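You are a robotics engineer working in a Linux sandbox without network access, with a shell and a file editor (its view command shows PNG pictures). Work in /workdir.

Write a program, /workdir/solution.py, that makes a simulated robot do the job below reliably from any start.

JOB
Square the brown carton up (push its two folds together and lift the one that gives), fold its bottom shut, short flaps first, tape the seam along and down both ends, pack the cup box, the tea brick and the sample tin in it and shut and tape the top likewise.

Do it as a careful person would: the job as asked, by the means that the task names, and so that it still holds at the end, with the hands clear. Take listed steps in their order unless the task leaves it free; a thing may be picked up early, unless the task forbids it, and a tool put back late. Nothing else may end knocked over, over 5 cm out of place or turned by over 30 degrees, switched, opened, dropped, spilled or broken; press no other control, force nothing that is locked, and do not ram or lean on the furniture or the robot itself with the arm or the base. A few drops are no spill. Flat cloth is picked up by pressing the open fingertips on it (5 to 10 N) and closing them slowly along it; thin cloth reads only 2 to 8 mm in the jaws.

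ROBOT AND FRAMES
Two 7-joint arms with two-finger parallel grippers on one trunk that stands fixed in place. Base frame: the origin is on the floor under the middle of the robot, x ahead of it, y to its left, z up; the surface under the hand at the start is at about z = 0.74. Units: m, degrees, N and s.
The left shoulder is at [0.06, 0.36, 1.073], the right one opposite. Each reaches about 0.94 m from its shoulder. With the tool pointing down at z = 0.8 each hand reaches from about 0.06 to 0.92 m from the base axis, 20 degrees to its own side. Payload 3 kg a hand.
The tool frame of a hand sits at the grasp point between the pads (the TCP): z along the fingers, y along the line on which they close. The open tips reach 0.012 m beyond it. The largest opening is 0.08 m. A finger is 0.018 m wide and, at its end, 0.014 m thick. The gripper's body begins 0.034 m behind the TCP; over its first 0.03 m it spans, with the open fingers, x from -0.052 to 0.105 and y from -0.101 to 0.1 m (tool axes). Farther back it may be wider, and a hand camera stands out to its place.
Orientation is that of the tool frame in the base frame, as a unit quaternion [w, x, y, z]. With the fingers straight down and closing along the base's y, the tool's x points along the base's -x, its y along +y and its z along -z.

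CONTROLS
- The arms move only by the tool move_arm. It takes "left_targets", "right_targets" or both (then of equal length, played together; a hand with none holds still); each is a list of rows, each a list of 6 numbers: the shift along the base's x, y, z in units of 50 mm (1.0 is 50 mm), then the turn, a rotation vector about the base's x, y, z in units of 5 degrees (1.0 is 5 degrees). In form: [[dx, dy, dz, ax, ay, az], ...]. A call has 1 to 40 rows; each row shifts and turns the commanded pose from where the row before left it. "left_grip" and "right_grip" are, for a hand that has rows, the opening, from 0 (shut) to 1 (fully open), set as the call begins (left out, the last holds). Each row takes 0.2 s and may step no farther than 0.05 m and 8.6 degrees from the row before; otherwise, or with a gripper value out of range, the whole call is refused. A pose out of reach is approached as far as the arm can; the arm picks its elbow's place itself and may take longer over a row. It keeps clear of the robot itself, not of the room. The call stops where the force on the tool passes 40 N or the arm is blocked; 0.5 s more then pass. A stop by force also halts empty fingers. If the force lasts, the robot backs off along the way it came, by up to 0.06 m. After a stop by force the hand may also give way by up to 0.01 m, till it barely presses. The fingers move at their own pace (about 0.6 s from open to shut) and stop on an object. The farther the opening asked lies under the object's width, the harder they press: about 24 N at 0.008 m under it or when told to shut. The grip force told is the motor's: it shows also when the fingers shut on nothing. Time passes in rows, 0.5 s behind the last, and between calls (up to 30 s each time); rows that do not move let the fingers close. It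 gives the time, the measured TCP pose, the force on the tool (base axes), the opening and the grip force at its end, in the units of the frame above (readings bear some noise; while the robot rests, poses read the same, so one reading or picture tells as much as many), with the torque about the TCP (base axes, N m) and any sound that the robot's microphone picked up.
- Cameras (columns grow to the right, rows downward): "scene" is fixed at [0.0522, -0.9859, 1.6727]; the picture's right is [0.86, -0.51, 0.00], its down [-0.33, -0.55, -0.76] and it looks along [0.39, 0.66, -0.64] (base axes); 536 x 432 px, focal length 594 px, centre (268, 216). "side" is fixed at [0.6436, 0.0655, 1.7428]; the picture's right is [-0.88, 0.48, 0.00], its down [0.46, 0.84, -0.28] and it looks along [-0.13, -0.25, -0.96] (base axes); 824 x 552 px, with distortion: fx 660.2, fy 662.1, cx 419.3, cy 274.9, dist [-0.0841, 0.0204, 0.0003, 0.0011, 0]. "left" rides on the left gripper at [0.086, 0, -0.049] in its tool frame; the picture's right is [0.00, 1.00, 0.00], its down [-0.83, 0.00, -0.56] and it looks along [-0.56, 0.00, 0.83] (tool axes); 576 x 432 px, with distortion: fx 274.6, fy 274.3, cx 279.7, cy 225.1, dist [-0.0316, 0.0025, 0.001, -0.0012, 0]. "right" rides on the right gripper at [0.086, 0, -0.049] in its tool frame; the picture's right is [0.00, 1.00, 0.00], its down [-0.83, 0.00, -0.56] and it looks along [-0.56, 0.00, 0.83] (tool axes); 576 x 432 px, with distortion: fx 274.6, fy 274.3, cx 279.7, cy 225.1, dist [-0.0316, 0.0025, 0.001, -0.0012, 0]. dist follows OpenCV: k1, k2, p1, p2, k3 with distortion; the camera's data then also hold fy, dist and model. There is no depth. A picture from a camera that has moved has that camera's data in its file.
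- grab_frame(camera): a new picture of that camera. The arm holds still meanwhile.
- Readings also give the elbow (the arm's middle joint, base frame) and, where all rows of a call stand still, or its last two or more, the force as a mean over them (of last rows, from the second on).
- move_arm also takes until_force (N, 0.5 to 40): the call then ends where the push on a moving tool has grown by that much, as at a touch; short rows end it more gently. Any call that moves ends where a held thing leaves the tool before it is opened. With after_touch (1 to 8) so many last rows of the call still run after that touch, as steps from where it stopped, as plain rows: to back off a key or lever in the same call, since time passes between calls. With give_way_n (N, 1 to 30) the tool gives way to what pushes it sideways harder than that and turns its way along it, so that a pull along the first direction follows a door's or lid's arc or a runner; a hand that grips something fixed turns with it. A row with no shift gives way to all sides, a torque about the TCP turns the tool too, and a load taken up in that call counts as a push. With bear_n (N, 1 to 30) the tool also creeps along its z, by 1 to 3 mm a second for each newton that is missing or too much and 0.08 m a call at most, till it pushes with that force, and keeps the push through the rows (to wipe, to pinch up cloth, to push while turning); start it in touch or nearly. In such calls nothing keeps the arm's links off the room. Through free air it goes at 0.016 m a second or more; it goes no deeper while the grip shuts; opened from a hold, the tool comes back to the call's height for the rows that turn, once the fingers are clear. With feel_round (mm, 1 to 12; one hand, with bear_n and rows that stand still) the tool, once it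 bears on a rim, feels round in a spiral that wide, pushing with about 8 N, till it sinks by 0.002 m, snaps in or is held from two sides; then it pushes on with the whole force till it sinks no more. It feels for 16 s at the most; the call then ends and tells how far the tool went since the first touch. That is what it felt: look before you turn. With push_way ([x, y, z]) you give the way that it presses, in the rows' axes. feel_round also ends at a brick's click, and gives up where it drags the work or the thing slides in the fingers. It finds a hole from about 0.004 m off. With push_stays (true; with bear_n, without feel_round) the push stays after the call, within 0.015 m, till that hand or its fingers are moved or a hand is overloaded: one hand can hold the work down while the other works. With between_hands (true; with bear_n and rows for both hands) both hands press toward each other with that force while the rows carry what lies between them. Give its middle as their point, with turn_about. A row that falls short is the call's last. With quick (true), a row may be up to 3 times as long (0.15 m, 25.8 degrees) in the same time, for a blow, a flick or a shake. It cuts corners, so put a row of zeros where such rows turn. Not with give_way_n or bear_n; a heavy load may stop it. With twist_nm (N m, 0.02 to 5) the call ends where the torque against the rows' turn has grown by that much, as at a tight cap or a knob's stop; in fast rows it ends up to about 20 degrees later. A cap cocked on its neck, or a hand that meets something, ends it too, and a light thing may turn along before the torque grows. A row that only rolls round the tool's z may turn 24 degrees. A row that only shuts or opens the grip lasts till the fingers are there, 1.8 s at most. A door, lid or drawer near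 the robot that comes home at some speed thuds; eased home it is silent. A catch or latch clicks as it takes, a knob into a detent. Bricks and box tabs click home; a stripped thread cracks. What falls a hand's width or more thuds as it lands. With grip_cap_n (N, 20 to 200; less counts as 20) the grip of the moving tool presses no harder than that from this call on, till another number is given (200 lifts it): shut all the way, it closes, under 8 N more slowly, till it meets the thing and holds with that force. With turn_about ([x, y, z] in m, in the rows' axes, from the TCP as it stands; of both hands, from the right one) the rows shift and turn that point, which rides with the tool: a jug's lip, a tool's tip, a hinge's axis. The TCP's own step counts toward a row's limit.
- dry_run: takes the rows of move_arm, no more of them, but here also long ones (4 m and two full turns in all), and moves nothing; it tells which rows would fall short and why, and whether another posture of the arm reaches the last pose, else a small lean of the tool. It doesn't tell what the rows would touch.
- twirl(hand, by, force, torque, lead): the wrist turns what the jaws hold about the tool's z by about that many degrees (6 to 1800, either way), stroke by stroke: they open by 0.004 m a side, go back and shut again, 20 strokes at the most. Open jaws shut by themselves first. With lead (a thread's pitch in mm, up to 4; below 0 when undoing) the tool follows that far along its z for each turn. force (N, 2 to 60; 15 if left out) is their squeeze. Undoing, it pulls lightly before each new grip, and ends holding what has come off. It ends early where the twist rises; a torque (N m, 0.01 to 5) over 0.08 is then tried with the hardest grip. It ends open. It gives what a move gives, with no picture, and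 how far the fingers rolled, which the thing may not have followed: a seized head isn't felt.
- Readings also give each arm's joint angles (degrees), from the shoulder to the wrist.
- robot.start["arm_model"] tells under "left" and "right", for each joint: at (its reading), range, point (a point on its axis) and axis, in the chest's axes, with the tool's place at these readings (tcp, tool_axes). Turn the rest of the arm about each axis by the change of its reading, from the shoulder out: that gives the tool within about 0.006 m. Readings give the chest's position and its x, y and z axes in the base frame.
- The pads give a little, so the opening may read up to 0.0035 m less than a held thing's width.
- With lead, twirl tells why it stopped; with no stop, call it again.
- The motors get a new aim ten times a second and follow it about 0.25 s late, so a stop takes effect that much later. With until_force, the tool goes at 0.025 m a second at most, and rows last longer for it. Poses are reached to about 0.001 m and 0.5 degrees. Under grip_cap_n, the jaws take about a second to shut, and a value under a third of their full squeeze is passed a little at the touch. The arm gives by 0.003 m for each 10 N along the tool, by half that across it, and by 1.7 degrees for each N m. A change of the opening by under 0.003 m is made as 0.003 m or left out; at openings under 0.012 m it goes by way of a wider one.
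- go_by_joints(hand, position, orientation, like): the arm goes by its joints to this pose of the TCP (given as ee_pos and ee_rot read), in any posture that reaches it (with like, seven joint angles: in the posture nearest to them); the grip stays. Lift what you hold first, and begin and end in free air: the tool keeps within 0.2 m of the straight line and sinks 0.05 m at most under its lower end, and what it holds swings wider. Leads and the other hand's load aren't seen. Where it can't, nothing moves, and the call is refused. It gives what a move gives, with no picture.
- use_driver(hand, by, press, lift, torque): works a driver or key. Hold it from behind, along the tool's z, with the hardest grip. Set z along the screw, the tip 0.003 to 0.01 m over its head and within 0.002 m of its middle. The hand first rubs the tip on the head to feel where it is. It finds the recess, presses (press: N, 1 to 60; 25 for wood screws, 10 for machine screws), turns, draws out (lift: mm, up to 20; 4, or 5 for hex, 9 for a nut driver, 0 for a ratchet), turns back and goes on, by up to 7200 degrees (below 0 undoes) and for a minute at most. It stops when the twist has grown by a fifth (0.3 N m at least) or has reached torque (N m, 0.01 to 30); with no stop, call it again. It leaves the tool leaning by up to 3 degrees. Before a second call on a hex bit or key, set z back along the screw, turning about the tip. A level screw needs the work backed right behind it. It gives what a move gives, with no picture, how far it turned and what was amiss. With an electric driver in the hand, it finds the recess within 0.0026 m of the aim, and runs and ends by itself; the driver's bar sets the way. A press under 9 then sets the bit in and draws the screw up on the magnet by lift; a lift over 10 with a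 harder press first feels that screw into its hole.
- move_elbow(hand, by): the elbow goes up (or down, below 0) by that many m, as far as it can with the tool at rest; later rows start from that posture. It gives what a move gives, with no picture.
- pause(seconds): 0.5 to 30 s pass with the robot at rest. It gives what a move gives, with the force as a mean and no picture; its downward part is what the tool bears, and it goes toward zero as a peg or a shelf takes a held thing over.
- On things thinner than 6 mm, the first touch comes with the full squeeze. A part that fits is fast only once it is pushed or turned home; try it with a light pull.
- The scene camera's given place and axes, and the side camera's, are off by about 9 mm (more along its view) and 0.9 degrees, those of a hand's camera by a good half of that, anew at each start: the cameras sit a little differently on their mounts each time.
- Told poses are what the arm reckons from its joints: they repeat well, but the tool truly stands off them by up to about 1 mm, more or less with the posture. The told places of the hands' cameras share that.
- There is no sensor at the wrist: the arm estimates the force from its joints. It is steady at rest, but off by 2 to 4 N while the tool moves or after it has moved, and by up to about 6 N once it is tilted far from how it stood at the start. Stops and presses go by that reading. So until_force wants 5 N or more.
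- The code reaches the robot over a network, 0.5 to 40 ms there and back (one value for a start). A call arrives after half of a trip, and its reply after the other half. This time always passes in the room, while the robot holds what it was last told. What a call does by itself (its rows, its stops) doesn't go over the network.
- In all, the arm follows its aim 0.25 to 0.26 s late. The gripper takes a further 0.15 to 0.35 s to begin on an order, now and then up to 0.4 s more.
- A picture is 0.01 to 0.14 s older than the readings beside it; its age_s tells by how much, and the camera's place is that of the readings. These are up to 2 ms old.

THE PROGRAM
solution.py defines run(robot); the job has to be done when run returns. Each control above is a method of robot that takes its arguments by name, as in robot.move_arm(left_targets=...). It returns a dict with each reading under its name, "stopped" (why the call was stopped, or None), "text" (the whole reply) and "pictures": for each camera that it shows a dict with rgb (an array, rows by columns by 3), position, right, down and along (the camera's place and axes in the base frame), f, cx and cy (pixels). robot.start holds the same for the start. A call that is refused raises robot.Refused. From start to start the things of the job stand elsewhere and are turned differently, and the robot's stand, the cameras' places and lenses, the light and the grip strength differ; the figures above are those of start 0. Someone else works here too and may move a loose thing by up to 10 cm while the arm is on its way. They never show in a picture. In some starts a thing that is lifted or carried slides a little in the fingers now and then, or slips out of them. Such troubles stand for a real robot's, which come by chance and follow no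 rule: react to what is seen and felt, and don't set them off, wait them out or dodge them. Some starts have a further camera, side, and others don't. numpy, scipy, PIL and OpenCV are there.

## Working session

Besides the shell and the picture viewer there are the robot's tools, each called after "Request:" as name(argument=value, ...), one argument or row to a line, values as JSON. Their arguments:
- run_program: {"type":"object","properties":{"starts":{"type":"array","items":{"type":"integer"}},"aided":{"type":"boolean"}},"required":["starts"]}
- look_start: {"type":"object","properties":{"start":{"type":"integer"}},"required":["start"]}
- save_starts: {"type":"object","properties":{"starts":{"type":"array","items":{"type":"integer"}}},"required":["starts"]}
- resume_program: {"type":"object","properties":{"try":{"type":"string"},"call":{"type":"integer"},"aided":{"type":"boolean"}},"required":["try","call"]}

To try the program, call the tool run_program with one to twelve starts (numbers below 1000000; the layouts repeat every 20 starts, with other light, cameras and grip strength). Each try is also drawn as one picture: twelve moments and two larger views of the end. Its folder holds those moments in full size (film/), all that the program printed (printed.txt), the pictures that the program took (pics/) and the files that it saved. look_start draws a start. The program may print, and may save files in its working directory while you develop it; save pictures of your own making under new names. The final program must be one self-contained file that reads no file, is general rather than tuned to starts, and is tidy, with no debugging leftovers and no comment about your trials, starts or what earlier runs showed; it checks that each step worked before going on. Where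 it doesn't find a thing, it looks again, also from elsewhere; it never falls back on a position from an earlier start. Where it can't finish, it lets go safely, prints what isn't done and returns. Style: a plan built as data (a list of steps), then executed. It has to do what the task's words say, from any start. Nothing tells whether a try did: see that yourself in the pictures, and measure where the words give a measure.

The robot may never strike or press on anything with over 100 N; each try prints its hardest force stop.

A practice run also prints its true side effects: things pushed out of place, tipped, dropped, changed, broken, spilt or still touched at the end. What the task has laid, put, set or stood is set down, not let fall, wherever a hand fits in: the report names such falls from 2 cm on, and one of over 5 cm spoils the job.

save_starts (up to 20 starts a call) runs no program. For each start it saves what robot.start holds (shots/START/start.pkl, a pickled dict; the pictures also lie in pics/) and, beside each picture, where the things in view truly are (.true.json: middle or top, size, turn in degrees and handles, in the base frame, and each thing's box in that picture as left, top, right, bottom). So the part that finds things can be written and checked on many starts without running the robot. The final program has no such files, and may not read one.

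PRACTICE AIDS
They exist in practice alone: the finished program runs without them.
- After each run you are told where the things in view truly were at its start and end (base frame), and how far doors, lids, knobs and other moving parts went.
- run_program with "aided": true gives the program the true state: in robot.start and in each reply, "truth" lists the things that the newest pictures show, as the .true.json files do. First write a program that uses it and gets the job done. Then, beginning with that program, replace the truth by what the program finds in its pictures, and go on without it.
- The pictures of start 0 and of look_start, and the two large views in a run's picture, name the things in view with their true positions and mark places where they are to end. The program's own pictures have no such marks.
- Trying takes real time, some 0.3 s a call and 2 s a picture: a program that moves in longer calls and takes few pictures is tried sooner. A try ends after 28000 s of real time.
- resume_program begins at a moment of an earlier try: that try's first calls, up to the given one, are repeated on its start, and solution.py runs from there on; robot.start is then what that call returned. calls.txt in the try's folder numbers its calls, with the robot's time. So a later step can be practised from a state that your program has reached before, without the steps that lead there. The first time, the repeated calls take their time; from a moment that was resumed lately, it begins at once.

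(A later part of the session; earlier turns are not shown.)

Request:
run_program(
  starts=[35,28,23,33,38,20,26,31],
  aided=true,
)

```text
start 35: the program ran to its end; ended at 587 s after 278 calls; force stops 1, the hardest at 40 N; side effects: none; picture: runs/050_start35/film.png
truly, at the start (base frame, m): brown carton middle [0.5, 0.001, 0.742], turned -93.0 degrees; cup box middle [0.567, 0.316, 0.762], turned -6.0 degrees; brown carton inside top [0.451, 0.004, 0.813], turned -93.0 degrees; tea brick middle [0.655, 0.188, 0.753], turned 141.0 degrees; sample tin middle [0.442, 0.283, 0.762], turned 162.0 degrees; brown carton back wall middle [0.492, -0.138, 0.751], turned to 178.0 degrees (shut 90.0, open 0.0); brown carton back top flap middle [0.584, -0.144, 0.751], turned to 0.0 degrees (shut 90.0, open 0.0); brown carton back bottom flap middle [0.401, -0.133, 0.751], turned to 0.0 degrees (shut 90.0, open 0.0); brown carton left wall middle [0.502, 0.031, 0.748], turned to 2.0 degrees (shut 90.0, open 0.0); brown carton front top flap middle [0.592, -0.004, 0.742], turned to 0.0 degrees (shut 90.0, open 0.0); brown carton front bottom flap middle [0.409, 0.007, 0.742], turned to 0.0 degrees (shut 90.0, open 0.0); brown carton left top flap middle [0.589, 0.026, 0.748], turned to 0.0 degrees (shut 90.0, open 0.0); brown carton left bottom flap middle [0.415, 0.037, 0.748], turned to 0.0 degrees (shut 90.0, open 0.0); red tape gun middle [0.572, -0.359, 0.769], turned -1.0 degrees; small caddy middle [0.523, 0.415, 0.765], turned 90.0 degrees; celadon cup middle [0.445, 0.47, 0.755], turned 90.0 degrees
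truly, at the end (base frame, m): brown carton middle [0.511, -0.121, 0.866], turned 14.0 degrees; cup box middle [0.567, 0.316, 0.762], turned -6.0 degrees; brown carton inside top [0.494, -0.051, 0.916], turned 14.0 degrees; tea brick middle [0.659, 0.25, 0.753], turned 180.0 degrees; sample tin middle [0.442, 0.283, 0.762], turned 162.0 degrees; brown carton front bottom flap middle [0.504, -0.093, 0.944], turned to 53.2 degrees (shut 90.0, open 0.0); brown carton back bottom flap middle [0.483, -0.009, 0.944], turned to 53.2 degrees (shut 90.0, open 0.0); brown carton right bottom flap middle [0.558, -0.035, 0.918], turned to 90.0 degrees (shut 90.0, open 0.0); brown carton left bottom flap middle [0.429, -0.067, 0.918], turned to 90.1 degrees (shut 90.0, open 0.0); brown carton back wall middle [0.477, 0.019, 0.866], turned to 90.2 degrees (shut 90.0, open 0.0); brown carton right wall middle [0.593, -0.027, 0.866], turned to 89.8 degrees (shut 90.0, open 0.0); brown carton left wall middle [0.395, -0.075, 0.866], turned to 89.8 degrees (shut 90.0, open 0.0); red tape gun middle [0.443, -0.357, 0.789], turned 25.0 degrees; brown carton front top flap middle [0.511, -0.12, 0.775], turned to 1.2 degrees (shut 90.0, open 0.0); brown carton back top flap middle [0.477, 0.018, 0.775], turned to 0.6 degrees (shut 90.0, open 0.0)
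truly, parts that move: brown carton back wall turns from 90 (shut) to 0 (open) degrees: 178 at the start, 45 to 178 on the way, 90.2 at the end; brown carton back top flap turns from 90 (shut) to 0 (open) degrees: 0 at the start, -1.9 to 1.8 on the way, 0.6 at the end; brown carton back bottom flap turns from 90 (shut) to 0 (open) degrees: 0 at the start, -0.2 to 90.3 on the way, 53.2 at the end; brown carton left wall turns from 90 (shut) to 0 (open) degrees: 2 at the start, 2 to 135 on the way, 89.8 at the end; brown carton front top flap turns from 90 (shut) to 0 (open) degrees: 0 at the start, 0 to 3.7 on the way, 1.2 at the end; brown carton front bottom flap turns from 90 (shut) to 0 (open) degrees: 0 at the start, 0 to 90.3 on the way, 53.2 at the end; brown carton left top flap turns from 90 (shut) to 0 (open) degrees: 0 at the start, 0 to 0 on the way, -0 at the end; brown carton left bottom flap turns from 90 (shut) to 0 (open) degrees: 0 at the start, 0 to 149.8 on the way, 90.1 at the end
tape the bottom: the right hand fell short of its aim
tape the bottom: stopped in row 17 (right hand): the held thing left the tool; the commanded pose is now the measured one
tape the bottom: stopped in row 5 (right hand): the force on the tool passed its limit at 40 N (the readings are from after the stop); the commanded pose is now the measured one
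Not done: tape the bottom; set it straight; roll it onto its end; roll it upright; open its top wide; pack the cup box; pack the tea brick; pack the sample tin; fold the short top flaps; fold the long top flaps; set it for taping the top; tape the top

start 28: the program ran to its end; ended at 389 s after 230 calls; force stops 0; side effects: none; picture: runs/050_start28/film.png
truly, at the start (base frame, m): brown carton middle [0.483, 0.077, 0.742], turned -83.0 degrees; cup box middle [0.354, 0.256, 0.762], turned 41.0 degrees; brown carton inside top [0.434, 0.07, 0.813], turned -83.0 degrees; tea brick middle [0.471, 0.273, 0.753], turned 115.0 degrees; sample tin middle [0.657, 0.276, 0.762], turned -41.0 degrees; leaflet middle [0.825, -0.081, 0.873], turned -81.0 degrees; brown carton back top flap middle [0.591, -0.05, 0.751], turned to 0.0 degrees (shut 90.0, open 0.0); brown carton right top flap middle [0.591, -0.081, 0.744], turned to -0.0 degrees (shut 90.0, open 0.0); brown carton back wall middle [0.501, -0.062, 0.751], turned to 178.0 degrees (shut 90.0, open 0.0); brown carton front top flap middle [0.573, 0.089, 0.742], turned to 0.0 degrees (shut 90.0, open 0.0); brown carton right wall middle [0.505, -0.092, 0.744], turned to 2.0 degrees (shut 90.0, open 0.0); brown carton left top flap middle [0.566, 0.118, 0.748], turned to 0.0 degrees (shut 90.0, open 0.0); celadon cup middle [0.445, 0.47, 0.755], turned 90.0 degrees; small caddy middle [0.523, 0.415, 0.765], turned 90.0 degrees; caddy stopper middle [0.523, 0.49, 0.751], turned 90.0 degrees; brown carton left wall middle [0.479, 0.107, 0.748], turned to 2.0 degrees (shut 90.0, open 0.0)
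truly, at the end (base frame, m): brown carton middle [0.452, -0.05, 0.866], turned 0.0 degrees; cup box middle [0.354, 0.256, 0.762], turned 41.0 degrees; brown carton inside top [0.451, 0.021, 0.916], turned 0.0 degrees; tea brick middle [0.471, 0.273, 0.753], turned 115.0 degrees; sample tin middle [0.657, 0.276, 0.762], turned -41.0 degrees; brown carton front bottom flap middle [0.452, -0.022, 0.944], turned to 53.0 degrees (shut 90.0, open 0.0); brown carton back bottom flap middle [0.458, 0.065, 0.944], turned to 53.0 degrees (shut 90.0, open 0.0); brown carton right bottom flap middle [0.521, 0.023, 0.918], turned to 90.1 degrees (shut 90.0, open 0.0); brown carton left bottom flap middle [0.389, 0.02, 0.918], turned to 90.0 degrees (shut 90.0, open 0.0); brown carton back wall middle [0.458, 0.093, 0.866], turned to 92.8 degrees (shut 90.0, open 0.0); brown carton right wall middle [0.557, 0.022, 0.866], turned to 87.2 degrees (shut 90.0, open 0.0); brown carton left wall middle [0.353, 0.021, 0.866], turned to 87.2 degrees (shut 90.0, open 0.0); brown carton front top flap middle [0.452, -0.05, 0.775], turned to 0.9 degrees (shut 90.0, open 0.0); brown carton back top flap middle [0.458, 0.093, 0.775], turned to 0.3 degrees (shut 90.0, open 0.0); red tape gun middle [0.331, -0.179, 0.767], turned 27.0 degrees
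truly, parts that move: brown carton back top flap turns from 90 (shut) to 0 (open) degrees: 0 at the start, -0.3 to 1.5 on the way, 0.3 at the end; brown carton right top flap turns from 90 (shut) to 0 (open) degrees: -0 at the start, -0 to -0 on the way, -0 at the end; brown carton back wall turns from 90 (shut) to 0 (open) degrees: 178 at the start, 45 to 178 on the way, 92.8 at the end; brown carton front top flap turns from 90 (shut) to 0 (open) degrees: 0 at the start, 0 to 1.9 on the way, 0.9 at the end; brown carton right wall turns from 90 (shut) to 0 (open) degrees: 2 at the start, 2 to 135 on the way, 87.2 at the end; brown carton left top flap turns from 90 (shut) to 0 (open) degrees: 0 at the start, 0 to 0 on the way, 0 at the end; brown carton left wall turns from 90 (shut) to 0 (open) degrees: 2 at the start, 2 to 135 on the way, 87.2 at the end; brown carton left bottom flap turns from 90 (shut) to 0 (open) degrees: 0 at the start, 0 to 149.2 on the way, 90 at the end
tape the bottom: stopped in row 5 (right hand): the held thing left the tool; the commanded pose is now the measured one
tape the bottom: the tape gun was not found
tape the bottom: the tape gun was not found
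tape the bottom: the tape gun was not found
Not done: tape the bottom; set it straight; roll it onto its end; roll it upright; open its top wide; pack the cup box; pack the tea brick; pack the sample tin; fold the short top flaps; fold the long top flaps; set it for taping the top; tape the top

start 23: the program ran to its end; ended at 262 s after 156 calls; force stops 0; side effects: none; picture: runs/050_start23/film.png
truly, at the start (base frame, m): brown carton middle [0.537, 0.001, 0.742], turned -110.0 degrees; cup box middle [0.384, 0.185, 0.762], turned 69.0 degrees; brown carton inside top [0.491, 0.018, 0.813], turned -110.0 degrees; tea brick middle [0.489, 0.195, 0.753], turned -63.0 degrees; sample tin middle [0.638, 0.194, 0.762], turned 50.0 degrees; brown carton back wall middle [0.489, -0.13, 0.751], turned to 178.0 degrees (shut 90.0, open 0.0); brown carton back top flap middle [0.575, -0.162, 0.751], turned to 0.0 degrees (shut 90.0, open 0.0); brown carton back bottom flap middle [0.403, -0.099, 0.751], turned to 0.0 degrees (shut 90.0, open 0.0); brown carton left wall middle [0.548, 0.029, 0.748], turned to 2.0 degrees (shut 90.0, open 0.0); brown carton front top flap middle [0.623, -0.031, 0.742], turned to 0.0 degrees (shut 90.0, open 0.0); brown carton front bottom flap middle [0.452, 0.032, 0.742], turned to 0.0 degrees (shut 90.0, open 0.0); brown carton left top flap middle [0.63, -0.001, 0.748], turned to 0.0 degrees (shut 90.0, open 0.0); brown carton left bottom flap middle [0.466, 0.059, 0.748], turned to 0.0 degrees (shut 90.0, open 0.0); small caddy middle [0.523, 0.415, 0.765], turned 90.0 degrees; red tape gun middle [0.487, -0.322, 0.769], turned 5.0 degrees; celadon strainer middle [0.605, 0.445, 0.752], turned 90.0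 degrees
truly, at the end (base frame, m): brown carton middle [0.517, -0.088, 0.866], turned 27.0 degrees; cup box middle [0.385, 0.293, 0.762], turned 0.0 degrees; brown carton inside top [0.485, -0.024, 0.916], turned 27.0 degrees; tea brick middle [0.573, 0.32, 0.753], turned -90.0 degrees; sample tin middle [0.718, 0.189, 0.762], turned 110.0 degrees; brown carton front bottom flap middle [0.505, -0.064, 0.945], turned to 49.9 degrees (shut 90.0, open 0.0); brown carton back bottom flap middle [0.471, 0.018, 0.945], turned to 50.4 degrees (shut 90.0, open 0.0); brown carton right bottom flap middle [0.546, 0.009, 0.918], turned to 90.2 degrees (shut 90.0, open 0.0); brown carton left bottom flap middle [0.43, -0.054, 0.918], turned to 90.4 degrees (shut 90.0, open 0.0); brown carton back wall middle [0.458, 0.043, 0.866], turned to 92.8 degrees (shut 90.0, open 0.0); brown carton right wall middle [0.579, 0.024, 0.866], turned to 87.2 degrees (shut 90.0, open 0.0); brown carton left wall middle [0.397, -0.069, 0.866], turned to 87.2 degrees (shut 90.0, open 0.0); red tape gun middle [0.487, -0.322, 0.769], turned 5.0 degrees; brown carton front top flap middle [0.517, -0.088, 0.775], turned to 0.7 degrees (shut 90.0, open 0.0); brown carton back top flap middle [0.458, 0.043, 0.775], turned to 0.0 degrees (shut 90.0, open 0.0)
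truly, parts that move: brown carton back wall turns from 90 (shut) to 0 (open) degrees: 178 at the start, 45 to 178 on the way, 92.8 at the end; brown carton back top flap turns from 90 (shut) to 0 (open) degrees: 0 at the start, 0 to 1.6 on the way, 0 at the end; brown carton back bottom flap turns from 90 (shut) to 0 (open) degrees: 0 at the start, -0.1 to 86.3 on the way, 50.4 at the end; brown carton left wall turns from 90 (shut) to 0 (open) degrees: 2 at the start, 2 to 135 on the way, 87.2 at the end; brown carton front top flap turns from 90 (shut) to 0 (open) degrees: 0 at the start, 0 to 1.2 on the way, 0.7 at the end; brown carton front bottom flap turns from 90 (shut) to 0 (open) degrees: 0 at the start, 0 to 85.4 on the way, 49.9 at the end; brown carton left top flap turns from 90 (shut) to 0 (open) degrees: 0 at the start, 0 to 0 on the way, 0 at the end; brown carton left bottom flap turns from 90 (shut) to 0 (open) degrees: 0 at the start, 0 to 149.6 on the way, 90.4 at the end
Not done: set it for taping the bottom; tape the bottom; set it straight; roll it onto its end; roll it upright; open its top wide; pack the cup box; pack the tea brick; pack the sample tin; fold the short top flaps; fold the long top flaps; set it for taping the top; tape the top

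start 33: the program ran to its end; ended at 692 s after 327 calls; force stops 0; side effects: none; picture: runs/050_start33/film.png
truly, at the start (base frame, m): brown carton middle [0.484, -0.242, 0.742], turned -135.0 degrees; cup box middle [0.355, 0.09, 0.762], turned 20.0 degrees; brown carton inside top [0.449, -0.207, 0.813], turned -135.0 degrees; tea brick middle [0.525, -0.01, 0.753], turned 78.0 degrees; sample tin middle [0.53, 0.101, 0.762], turned 121.0 degrees; brown carton left top flap middle [0.567, -0.283, 0.748], turned to 0.0 degrees (shut 90.0, open 0.0); brown carton front top flap middle [0.549, -0.307, 0.742], turned to 0.0 degrees (shut 90.0, open 0.0); brown carton back top flap middle [0.45, -0.406, 0.751], turned to 0.0 degrees (shut 90.0, open 0.0); brown carton left wall middle [0.505, -0.221, 0.748], turned to 2.0 degrees (shut 90.0, open 0.0); brown carton right top flap middle [0.426, -0.424, 0.744], turned to -0.0 degrees (shut 90.0, open 0.0); leaflet middle [0.793, -0.426, 0.873], turned -97.0 degrees; brown carton back wall middle [0.385, -0.341, 0.751], turned to 178.0 degrees (shut 90.0, open 0.0); small caddy middle [0.473, 0.215, 0.765], turned 90.0 degrees; brown carton right wall middle [0.364, -0.363, 0.744], turned to 2.0 degrees (shut 90.0, open 0.0); brown carton left bottom flap middle [0.444, -0.159, 0.748], turned to 0.0 degrees (shut 90.0, open 0.0); brown carton front bottom flap middle [0.419, -0.178, 0.742], turned to 0.0 degrees (shut 90.0, open 0.0)
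truly, at the end (base frame, m): brown carton middle [0.52, -0.134, 0.866], turned 29.0 degrees; cup box middle [0.355, 0.09, 0.762], turned 20.0 degrees; brown carton inside top [0.486, -0.071, 0.916], turned 29.0 degrees; tea brick middle [0.612, 0.12, 0.753], turned 90.0 degrees; sample tin middle [0.392, 0.172, 0.762], turned 121.0 degrees; brown carton front bottom flap middle [0.503, -0.102, 0.922], turned to 90.3 degrees (shut 90.0, open 0.0); brown carton back bottom flap middle [0.474, -0.036, 0.922], turned to 90.3 degrees (shut 90.0, open 0.0); brown carton right bottom flap middle [0.546, -0.036, 0.918], turned to 90.1 degrees (shut 90.0, open 0.0); brown carton left bottom flap middle [0.431, -0.102, 0.918], turned to 90.0 degrees (shut 90.0, open 0.0); brown carton back wall middle [0.457, -0.005, 0.866], turned to 92.8 degrees (shut 90.0, open 0.0); brown carton right wall middle [0.578, -0.02, 0.866], turned to 87.2 degrees (shut 90.0, open 0.0); brown carton left wall middle [0.399, -0.118, 0.866], turned to 87.2 degrees (shut 90.0, open 0.0); brown carton front top flap middle [0.52, -0.133, 0.775], turned to 1.1 degrees (shut 90.0, open 0.0); brown carton back top flap middle [0.457, -0.005, 0.775], turned to 0.1 degrees (shut 90.0, open 0.0); brown carton right top flap middle [0.578, -0.021, 0.779], turned to -0.0 degrees (shut 90.0, open 0.0)
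truly, parts that move: brown carton left top flap turns from 90 (shut) to 0 (open) degrees: 0 at the start, 0 to 0 on the way, 0 at the end; brown carton front top flap turns from 90 (shut) to 0 (open) degrees: 0 at the start, -0.4 to 1.8 on the way, 1.1 at the end; brown carton back top flap turns from 90 (shut) to 0 (open) degrees: 0 at the start, -0.5 to 1.8 on the way, 0.1 at the end; brown carton left wall turns from 90 (shut) to 0 (open) degrees: 2 at the start, 2 to 135 on the way, 87.2 at the end; brown carton right top flap turns from 90 (shut) to 0 (open) degrees: -0 at the start, -0 to -0 on the way, -0 at the end; brown carton back wall turns from 90 (shut) to 0 (open) degrees: 178 at the start, 45 to 178 on the way, 92.8 at the end; brown carton right wall turns from 90 (shut) to 0 (open) degrees: 2 at the start, 2 to 135 on the way, 87.2 at the end; brown carton left bottom flap turns from 90 (shut) to 0 (open) degrees: 0 at the start, 0 to 149.4 on the way, 90 at the end
Not done: tape the bottom; set it straight; roll it onto its end; roll it upright; open its top wide; pack the cup box; pack the tea brick; pack the sample tin; fold the short top flaps; fold the long top flaps; set it for taping the top; tape the top

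start 38: the program ran to its end; ended at 732 s after 350 calls; force stops 1, the hardest at 40 N; side effects: none; picture: runs/050_start38/film.png
truly, at the start (base frame, m): brown carton middle [0.468, -0.164, 0.742], turned -106.0 degrees; cup box middle [0.339, 0.02, 0.762], turned -39.0 degrees; brown carton inside top [0.42, -0.151, 0.813], turned -106.0 degrees; tea brick middle [0.48, 0.138, 0.753], turned 42.0 degrees; sample tin middle [0.621, 0.142, 0.762], turned 28.0 degrees; leaflet middle [0.804, 0.23, 0.873], turned -90.0 degrees; leaflet middle [0.728, -0.226, 0.873], turned -96.0 degrees; brown carton back top flap middle [0.518, -0.324, 0.751], turned to 0.0 degrees (shut 90.0, open 0.0); celadon strainer middle [0.555, 0.295, 0.752], turned 90.0 degrees; brown carton right top flap middle [0.506, -0.351, 0.744], turned to -0.0 degrees (shut 90.0, open 0.0); bamboo scoop middle [0.623, 0.34, 0.747], turned -90.0 degrees; small caddy middle [0.473, 0.265, 0.765], turned 90.0 degrees; red tape gun middle [0.493, -0.546, 0.769], turned 6.0 degrees; celadon pitcher middle [0.555, 0.39, 0.766], turned -90.0 degrees; brown carton back wall middle [0.43, -0.299, 0.751], turned to 178.0 degrees (shut 90.0, open 0.0); brown carton right wall middle [0.422, -0.328, 0.744], turned to 2.0 degrees (shut 90.0, open 0.0)
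truly, at the end (base frame, m): brown carton middle [0.474, -0.098, 0.866], turned 29.0 degrees; cup box middle [0.353, 0.173, 0.762], turned -90.0 degrees; brown carton inside top [0.44, -0.035, 0.916], turned 29.0 degrees; tea brick middle [0.5, 0.172, 0.753], turned 90.0 degrees; sample tin middle [0.621, 0.142, 0.762], turned 28.0 degrees; brown carton front bottom flap middle [0.457, -0.066, 0.922], turned to 90.3 degrees (shut 90.0, open 0.0); brown carton back bottom flap middle [0.428, 0.0, 0.922], turned to 90.3 degrees (shut 90.0, open 0.0); brown carton right bottom flap middle [0.5, 0.0, 0.918], turned to 90.4 degrees (shut 90.0, open 0.0); brown carton left bottom flap middle [0.385, -0.066, 0.918], turned to 90.5 degrees (shut 90.0, open 0.0); brown carton back wall middle [0.411, 0.031, 0.866], turned to 92.8 degrees (shut 90.0, open 0.0); brown carton right wall middle [0.532, 0.016, 0.866], turned to 87.2 degrees (shut 90.0, open 0.0); brown carton left wall middle [0.353, -0.082, 0.866], turned to 87.2 degrees (shut 90.0, open 0.0); brown carton front top flap middle [0.474, -0.097, 0.775], turned to 0.9 degrees (shut 90.0, open 0.0); brown carton back top flap middle [0.411, 0.032, 0.775], turned to -0.2 degrees (shut 90.0, open 0.0)
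truly, parts that move: brown carton back top flap turns from 90 (shut) to 0 (open) degrees: 0 at the start, -1.1 to 2.4 on the way, -0.2 at the end; brown carton right top flap turns from 90 (shut) to 0 (open) degrees: -0 at the start, -0 to -0 on the way, -0 at the end; brown carton back wall turns from 90 (shut) to 0 (open) degrees: 178 at the start, 46.2 to 178 on the way, 92.8 at the end; brown carton right wall turns from 90 (shut) to 0 (open) degrees: 2 at the start, 2 to 133.8 on the way, 87.2 at the end; brown carton back bottom flap turns from 90 (shut) to 0 (open) degrees: 0 at the start, -0.2 to 90.3 on the way, 90.3 at the end; brown carton right bottom flap turns from 90 (shut) to 0 (open) degrees: -0 at the start, -0 to 149.9 on the way, 90.4 at the end; brown carton front bottom flap turns from 90 (shut) to 0 (open) degrees: 0 at the start, 0 to 90.4 on the way, 90.3 at the end; brown carton left bottom flap turns from 90 (shut) to 0 (open) degrees: 0 at the start, 0 to 150.1 on the way, 90.5 at the end
Not done: tape the bottom; set it straight; roll it onto its end; roll it upright; open its top wide; pack the cup box; pack the tea brick; pack the sample tin; fold the short top flaps; fold the long top flaps; set it for taping the top; tape the top

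start 20: the program ran to its end; ended at 756 s after 354 calls; force stops 0; side effects: none; picture: runs/050_start20/film.png
truly, at the start (base frame, m): brown carton middle [0.513, -0.225, 0.742], turned -171.0 degrees; cup box middle [0.471, 0.122, 0.762], turned -135.0 degrees; brown carton inside top [0.504, -0.177, 0.813], turned -171.0 degrees; tea brick middle [0.636, 0.083, 0.753], turned 57.0 degrees; sample tin middle [0.515, -0.01, 0.762], turned -36.0 degrees; leaflet middle [0.804, 0.23, 0.873], turned -90.0 degrees; leaflet middle [0.804, -0.325, 0.873], turned -90.0 degrees; brown carton left top flap middle [0.557, -0.307, 0.748], turned to 0.0 degrees (shut 90.0, open 0.0); brown carton front top flap middle [0.528, -0.316, 0.742], turned to 0.0 degrees (shut 90.0, open 0.0); brown carton left wall middle [0.542, -0.221, 0.748], turned to 2.0 degrees (shut 90.0, open 0.0); celadon strainer middle [0.555, 0.295, 0.752], turned 90.0 degrees; small caddy middle [0.473, 0.265, 0.765], turned 90.0 degrees; bamboo scoop middle [0.623, 0.34, 0.747], turned -90.0 degrees; red tape gun middle [0.454, -0.548, 0.769], turned 5.0 degrees; brown carton back top flap middle [0.39, -0.338, 0.751], turned to 0.0 degrees (shut 90.0, open 0.0); brown carton left bottom flap middle [0.528, -0.134, 0.748], turned to 0.0 degrees (shut 90.0, open 0.0)
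truly, at the end (base frame, m): brown carton middle [0.52, -0.096, 0.866], turned 29.0 degrees; cup box middle [0.352, 0.134, 0.762], turned -90.0 degrees; brown carton inside top [0.485, -0.033, 0.916], turned 29.0 degrees; tea brick middle [0.633, 0.221, 0.753], turned 0.0 degrees; sample tin middle [0.393, 0.224, 0.762], turned -36.0 degrees; brown carton front bottom flap middle [0.503, -0.065, 0.922], turned to 90.3 degrees (shut 90.0, open 0.0); brown carton back bottom flap middle [0.473, 0.001, 0.922], turned to 90.3 degrees (shut 90.0, open 0.0); brown carton right bottom flap middle [0.545, 0.002, 0.918], turned to 90.4 degrees (shut 90.0, open 0.0); brown carton left bottom flap middle [0.431, -0.065, 0.918], turned to 90.1 degrees (shut 90.0, open 0.0); brown carton back wall middle [0.456, 0.032, 0.866], turned to 92.8 degrees (shut 90.0, open 0.0); brown carton right wall middle [0.577, 0.018, 0.866], turned to 87.2 degrees (shut 90.0, open 0.0); brown carton left wall middle [0.399, -0.081, 0.866], turned to 87.2 degrees (shut 90.0, open 0.0); brown carton front top flap middle [0.52, -0.095, 0.775], turned to 1.3 degrees (shut 90.0, open 0.0)
truly, parts that move: brown carton left top flap turns from 90 (shut) to 0 (open) degrees: 0 at the start, 0 to 0 on the way, 0 at the end; brown carton front top flap turns from 90 (shut) to 0 (open) degrees: 0 at the start, 0 to 2.2 on the way, 1.3 at the end; brown carton left wall turns from 90 (shut) to 0 (open) degrees: 2 at the start, 2 to 135 on the way, 87.2 at the end; brown carton back top flap turns from 90 (shut) to 0 (open) degrees: 0 at the start, -0.5 to 1.6 on the way, -0.1 at the end; brown carton left bottom flap turns from 90 (shut) to 0 (open) degrees: 0 at the start, 0 to 149.4 on the way,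 90.1 at the end; brown carton right top flap turns from 90 (shut) to 0 (open) degrees: -0 at the start, -0 to -0 on the way, -0 at the end; brown carton back wall turns from 90 (shut) to 0 (open) degrees: 178 at the start, 45 to 178 on the way, 92.8 at the end; brown carton back bottom flap turns from 90 (shut) to 0 (open) degrees: 0 at the start, -0.1 to 90.3 on the way, 90.3 at the end
Not done: tape the bottom; set it straight; roll it onto its end; roll it upright; open its top wide; pack the cup box; pack the tea brick; pack the sample tin; fold the short top flaps; fold the long top flaps; set it for taping the top; tape the top

start 26: the program ran to its end; ended at 705 s after 336 calls; force stops 0; side effects: none; picture: runs/050_start26/film.png
truly, at the start (base frame, m): brown carton middle [0.387, -0.196, 0.742], turned -69.0 degrees; cup box middle [0.391, 0.145, 0.762], turned -85.0 degrees; brown carton inside top [0.341, -0.214, 0.813], turned -69.0 degrees; tea brick middle [0.484, 0.025, 0.753], turned 131.0 degrees; sample tin middle [0.585, 0.166, 0.762], turned -101.0 degrees; brown carton back wall middle [0.437, -0.327, 0.751], turned to 178.0 degrees (shut 90.0, open 0.0); brown carton back top flap middle [0.523, -0.293, 0.751], turned to 0.0 degrees (shut 90.0, open 0.0); leaflet middle [0.804, 0.23, 0.873], turned -90.0 degrees; brown carton back bottom flap middle [0.352, -0.36, 0.751], turned to 0.0 degrees (shut 90.0, open 0.0); brown carton left wall middle [0.376, -0.168, 0.748], turned to 2.0 degrees (shut 90.0, open 0.0); brown carton front top flap middle [0.472, -0.163, 0.742], turned to 0.0 degrees (shut 90.0, open 0.0); celadon strainer middle [0.555, 0.295, 0.752], turned 90.0 degrees; brown carton left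 top flap middle [0.457, -0.136, 0.748], turned to 0.0 degrees (shut 90.0, open 0.0); small caddy middle [0.473, 0.265, 0.765], turned 90.0 degrees; brown carton front bottom flap middle [0.302, -0.229, 0.742], turned to 0.0 degrees (shut 90.0, open 0.0); brown carton left bottom flap middle [0.294, -0.2, 0.748], turned to 0.0 degrees (shut 90.0, open 0.0)
truly, at the end (base frame, m): brown carton middle [0.496, -0.151, 0.866], turned 30.0 degrees; cup box middle [0.391, 0.145, 0.762], turned -85.0 degrees; brown carton inside top [0.46, -0.089, 0.916], turned 30.0 degrees; tea brick middle [0.488, 0.148, 0.753], turned 90.0 degrees; sample tin middle [0.585, 0.166, 0.762], turned -101.0 degrees; brown carton front bottom flap middle [0.478, -0.12, 0.922], turned to 90.3 degrees (shut 90.0, open 0.0); brown carton back bottom flap middle [0.447, -0.055, 0.922], turned to 90.1 degrees (shut 90.0, open 0.0); brown carton right bottom flap middle [0.519, -0.053, 0.918], turned to 90.4 degrees (shut 90.0, open 0.0); brown carton left bottom flap middle [0.406, -0.123, 0.918], turned to 90.3 degrees (shut 90.0, open 0.0); brown carton back wall middle [0.429, -0.024, 0.866], turned to 92.8 degrees (shut 90.0, open 0.0); brown carton right wall middle [0.55, -0.036, 0.866], turned to 87.2 degrees (shut 90.0, open 0.0); brown carton left wall middle [0.375, -0.139, 0.866], turned to 87.2 degrees (shut 90.0, open 0.0); brown carton front top flap middle [0.496, -0.151, 0.775], turned to 1.3 degrees (shut 90.0, open 0.0); brown carton back top flap middle [0.429, -0.024, 0.775], turned to -0.2 degrees (shut 90.0, open 0.0)
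truly, parts that move: brown carton back wall turns from 90 (shut) to 0 (open) degrees: 178 at the start, 47.2 to 178 on the way, 92.8 at the end; brown carton back top flap turns from 90 (shut) to 0 (open) degrees: 0 at the start, -2.3 to 1.2 on the way, -0.2 at the end; brown carton back bottom flap turns from 90 (shut) to 0 (open) degrees: 0 at the start, -0.1 to 90.3 on the way, 90.1 at the end; brown carton left wall turns from 90 (shut) to 0 (open) degrees: 2 at the start, 2 to 132.8 on the way, 87.2 at the end; brown carton front top flap turns from 90 (shut) to 0 (open) degrees: 0 at the start, 0 to 4.1 on the way, 1.3 at the end; brown carton left top flap turns from 90 (shut) to 0 (open) degrees: 0 at the start, 0 to 0 on the way, 0 at the end; brown carton front bottom flap turns from 90 (shut) to 0 (open) degrees: 0 at the start, 0 to 90.3 on the way, 90.3 at the end; brown carton left bottom flap turns from 90 (shut) to 0 (open) degrees: 0 at the start, 0 to 149.7 on the way, 90.3 at the end
Not done: tape the bottom; set it straight; roll it onto its end; roll it upright; open its top wide; pack the cup box; pack the tea brick; pack the sample tin; fold the short top flaps; fold the long top flaps; set it for taping the top; tape the top

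start 31: the program ran to its end; ended at 601 s after 316 calls; force stops 0; side effects: none; picture: runs/050_start31/film.png
truly, at the start (base frame, m): brown carton middle [0.501, -0.207, 0.742], turned -127.0 degrees; cup box middle [0.354, 0.072, 0.762], turned 87.0 degrees; brown carton inside top [0.461, -0.177, 0.813], turned -127.0 degrees; tea brick middle [0.503, -0.024, 0.753], turned 109.0 degrees; sample tin middle [0.626, -0.018, 0.762], turned 88.0 degrees; small caddy middle [0.473, 0.215, 0.765], turned 90.0 degrees; celadon strainer middle [0.555, 0.245, 0.752], turned 90.0 degrees; caddy stopper middle [0.473, 0.29, 0.751], turned 90.0 degrees; brown carton back top flap middle [0.489, -0.374, 0.751], turned to 0.0 degrees (shut 90.0, open 0.0); bamboo scoop middle [0.623, 0.29, 0.747], turned -90.0 degrees; brown carton right top flap middle [0.468, -0.395, 0.744], turned to -0.0 degrees (shut 90.0, open 0.0); celadon pitcher middle [0.555, 0.34, 0.766], turned -90.0 degrees; leaflet middle [0.804, 0.18, 0.873], turned -90.0 degrees; celadon cup middle [0.395, 0.27, 0.755], turned 90.0 degrees; brown carton back wall middle [0.416, -0.319, 0.751], turned to 178.0 degrees (shut 90.0, open 0.0); leaflet middle [0.762, -0.331, 0.873], turned -88.0 degrees
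truly, at the end (base frame, m): brown carton middle [0.489, -0.098, 0.866], turned 28.0 degrees; cup box middle [0.358, 0.144, 0.762], turned 0.0 degrees; brown carton inside top [0.455, -0.034, 0.916], turned 28.0 degrees; tea brick middle [0.568, 0.144, 0.753], turned 0.0 degrees; sample tin middle [0.649, 0.146, 0.762], turned 148.0 degrees; brown carton front bottom flap middle [0.472, -0.066, 0.922], turned to 90.3 degrees (shut 90.0, open 0.0); brown carton back bottom flap middle [0.444, 0.001, 0.922], turned to 90.3 degrees (shut 90.0, open 0.0); brown carton right bottom flap middle [0.516, 0.0, 0.918], turned to 90.1 degrees (shut 90.0, open 0.0); brown carton left bottom flap middle [0.4, -0.065, 0.918], turned to 90.3 degrees (shut 90.0, open 0.0); brown carton back wall middle [0.428, 0.032, 0.866], turned to 92.8 degrees (shut 90.0, open 0.0); brown carton right wall middle [0.548, 0.015, 0.866], turned to 87.2 degrees (shut 90.0, open 0.0); brown carton left wall middle [0.368, -0.08, 0.866], turned to 87.2 degrees (shut 90.0, open 0.0); brown carton front top flap middle [0.488, -0.097, 0.775], turned to 0.9 degrees (shut 90.0, open 0.0); small caddy middle [0.473, 0.215, 0.765], turned 90.0 degrees
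truly, parts that move: brown carton back top flap turns from 90 (shut) to 0 (open) degrees: 0 at the start, -1.1 to 1 on the way, 0.3 at the end; brown carton right top flap turns from 90 (shut) to 0 (open) degrees: -0 at the start, -0 to -0 on the way, 0 at the end; brown carton back wall turns from 90 (shut) to 0 (open) degrees: 178 at the start, 45 to 178 on the way, 92.8 at the end; brown carton right wall turns from 90 (shut) to 0 (open) degrees: 2 at the start, 2 to 135 on the way, 87.2 at the end; brown carton back bottom flap turns from 90 (shut) to 0 (open) degrees: 0 at the start, -0.2 to 90.3 on the way, 90.3 at the end; brown carton front bottom flap turns from 90 (shut) to 0 (open) degrees: 0 at the start, 0 to 90.3 on the way, 90.3 at the end; brown carton right bottom flap turns from 90 (shut) to 0 (open) degrees: -0 at the start, -0 to 149.4 on the way, 90.1 at the end; brown carton left bottom flap turns from 90 (shut) to 0 (open) degrees: 0 at the start, 0 to 149.7 on the way, 90.3 at the end
tape the bottom: stopped in row 4 (right hand): the held thing left the tool; the commanded pose is now the measured one
tape the bottom: stopped in row 4 (right hand): the held thing left the tool; the commanded pose is now the measured one
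Not done: tape the bottom; set it straight; roll it onto its end; roll it upright; open its top wide; pack the cup box; pack the tea brick; pack the sample tin; fold the short top flaps; fold the long top flaps; set it for taping the top; tape the top
```

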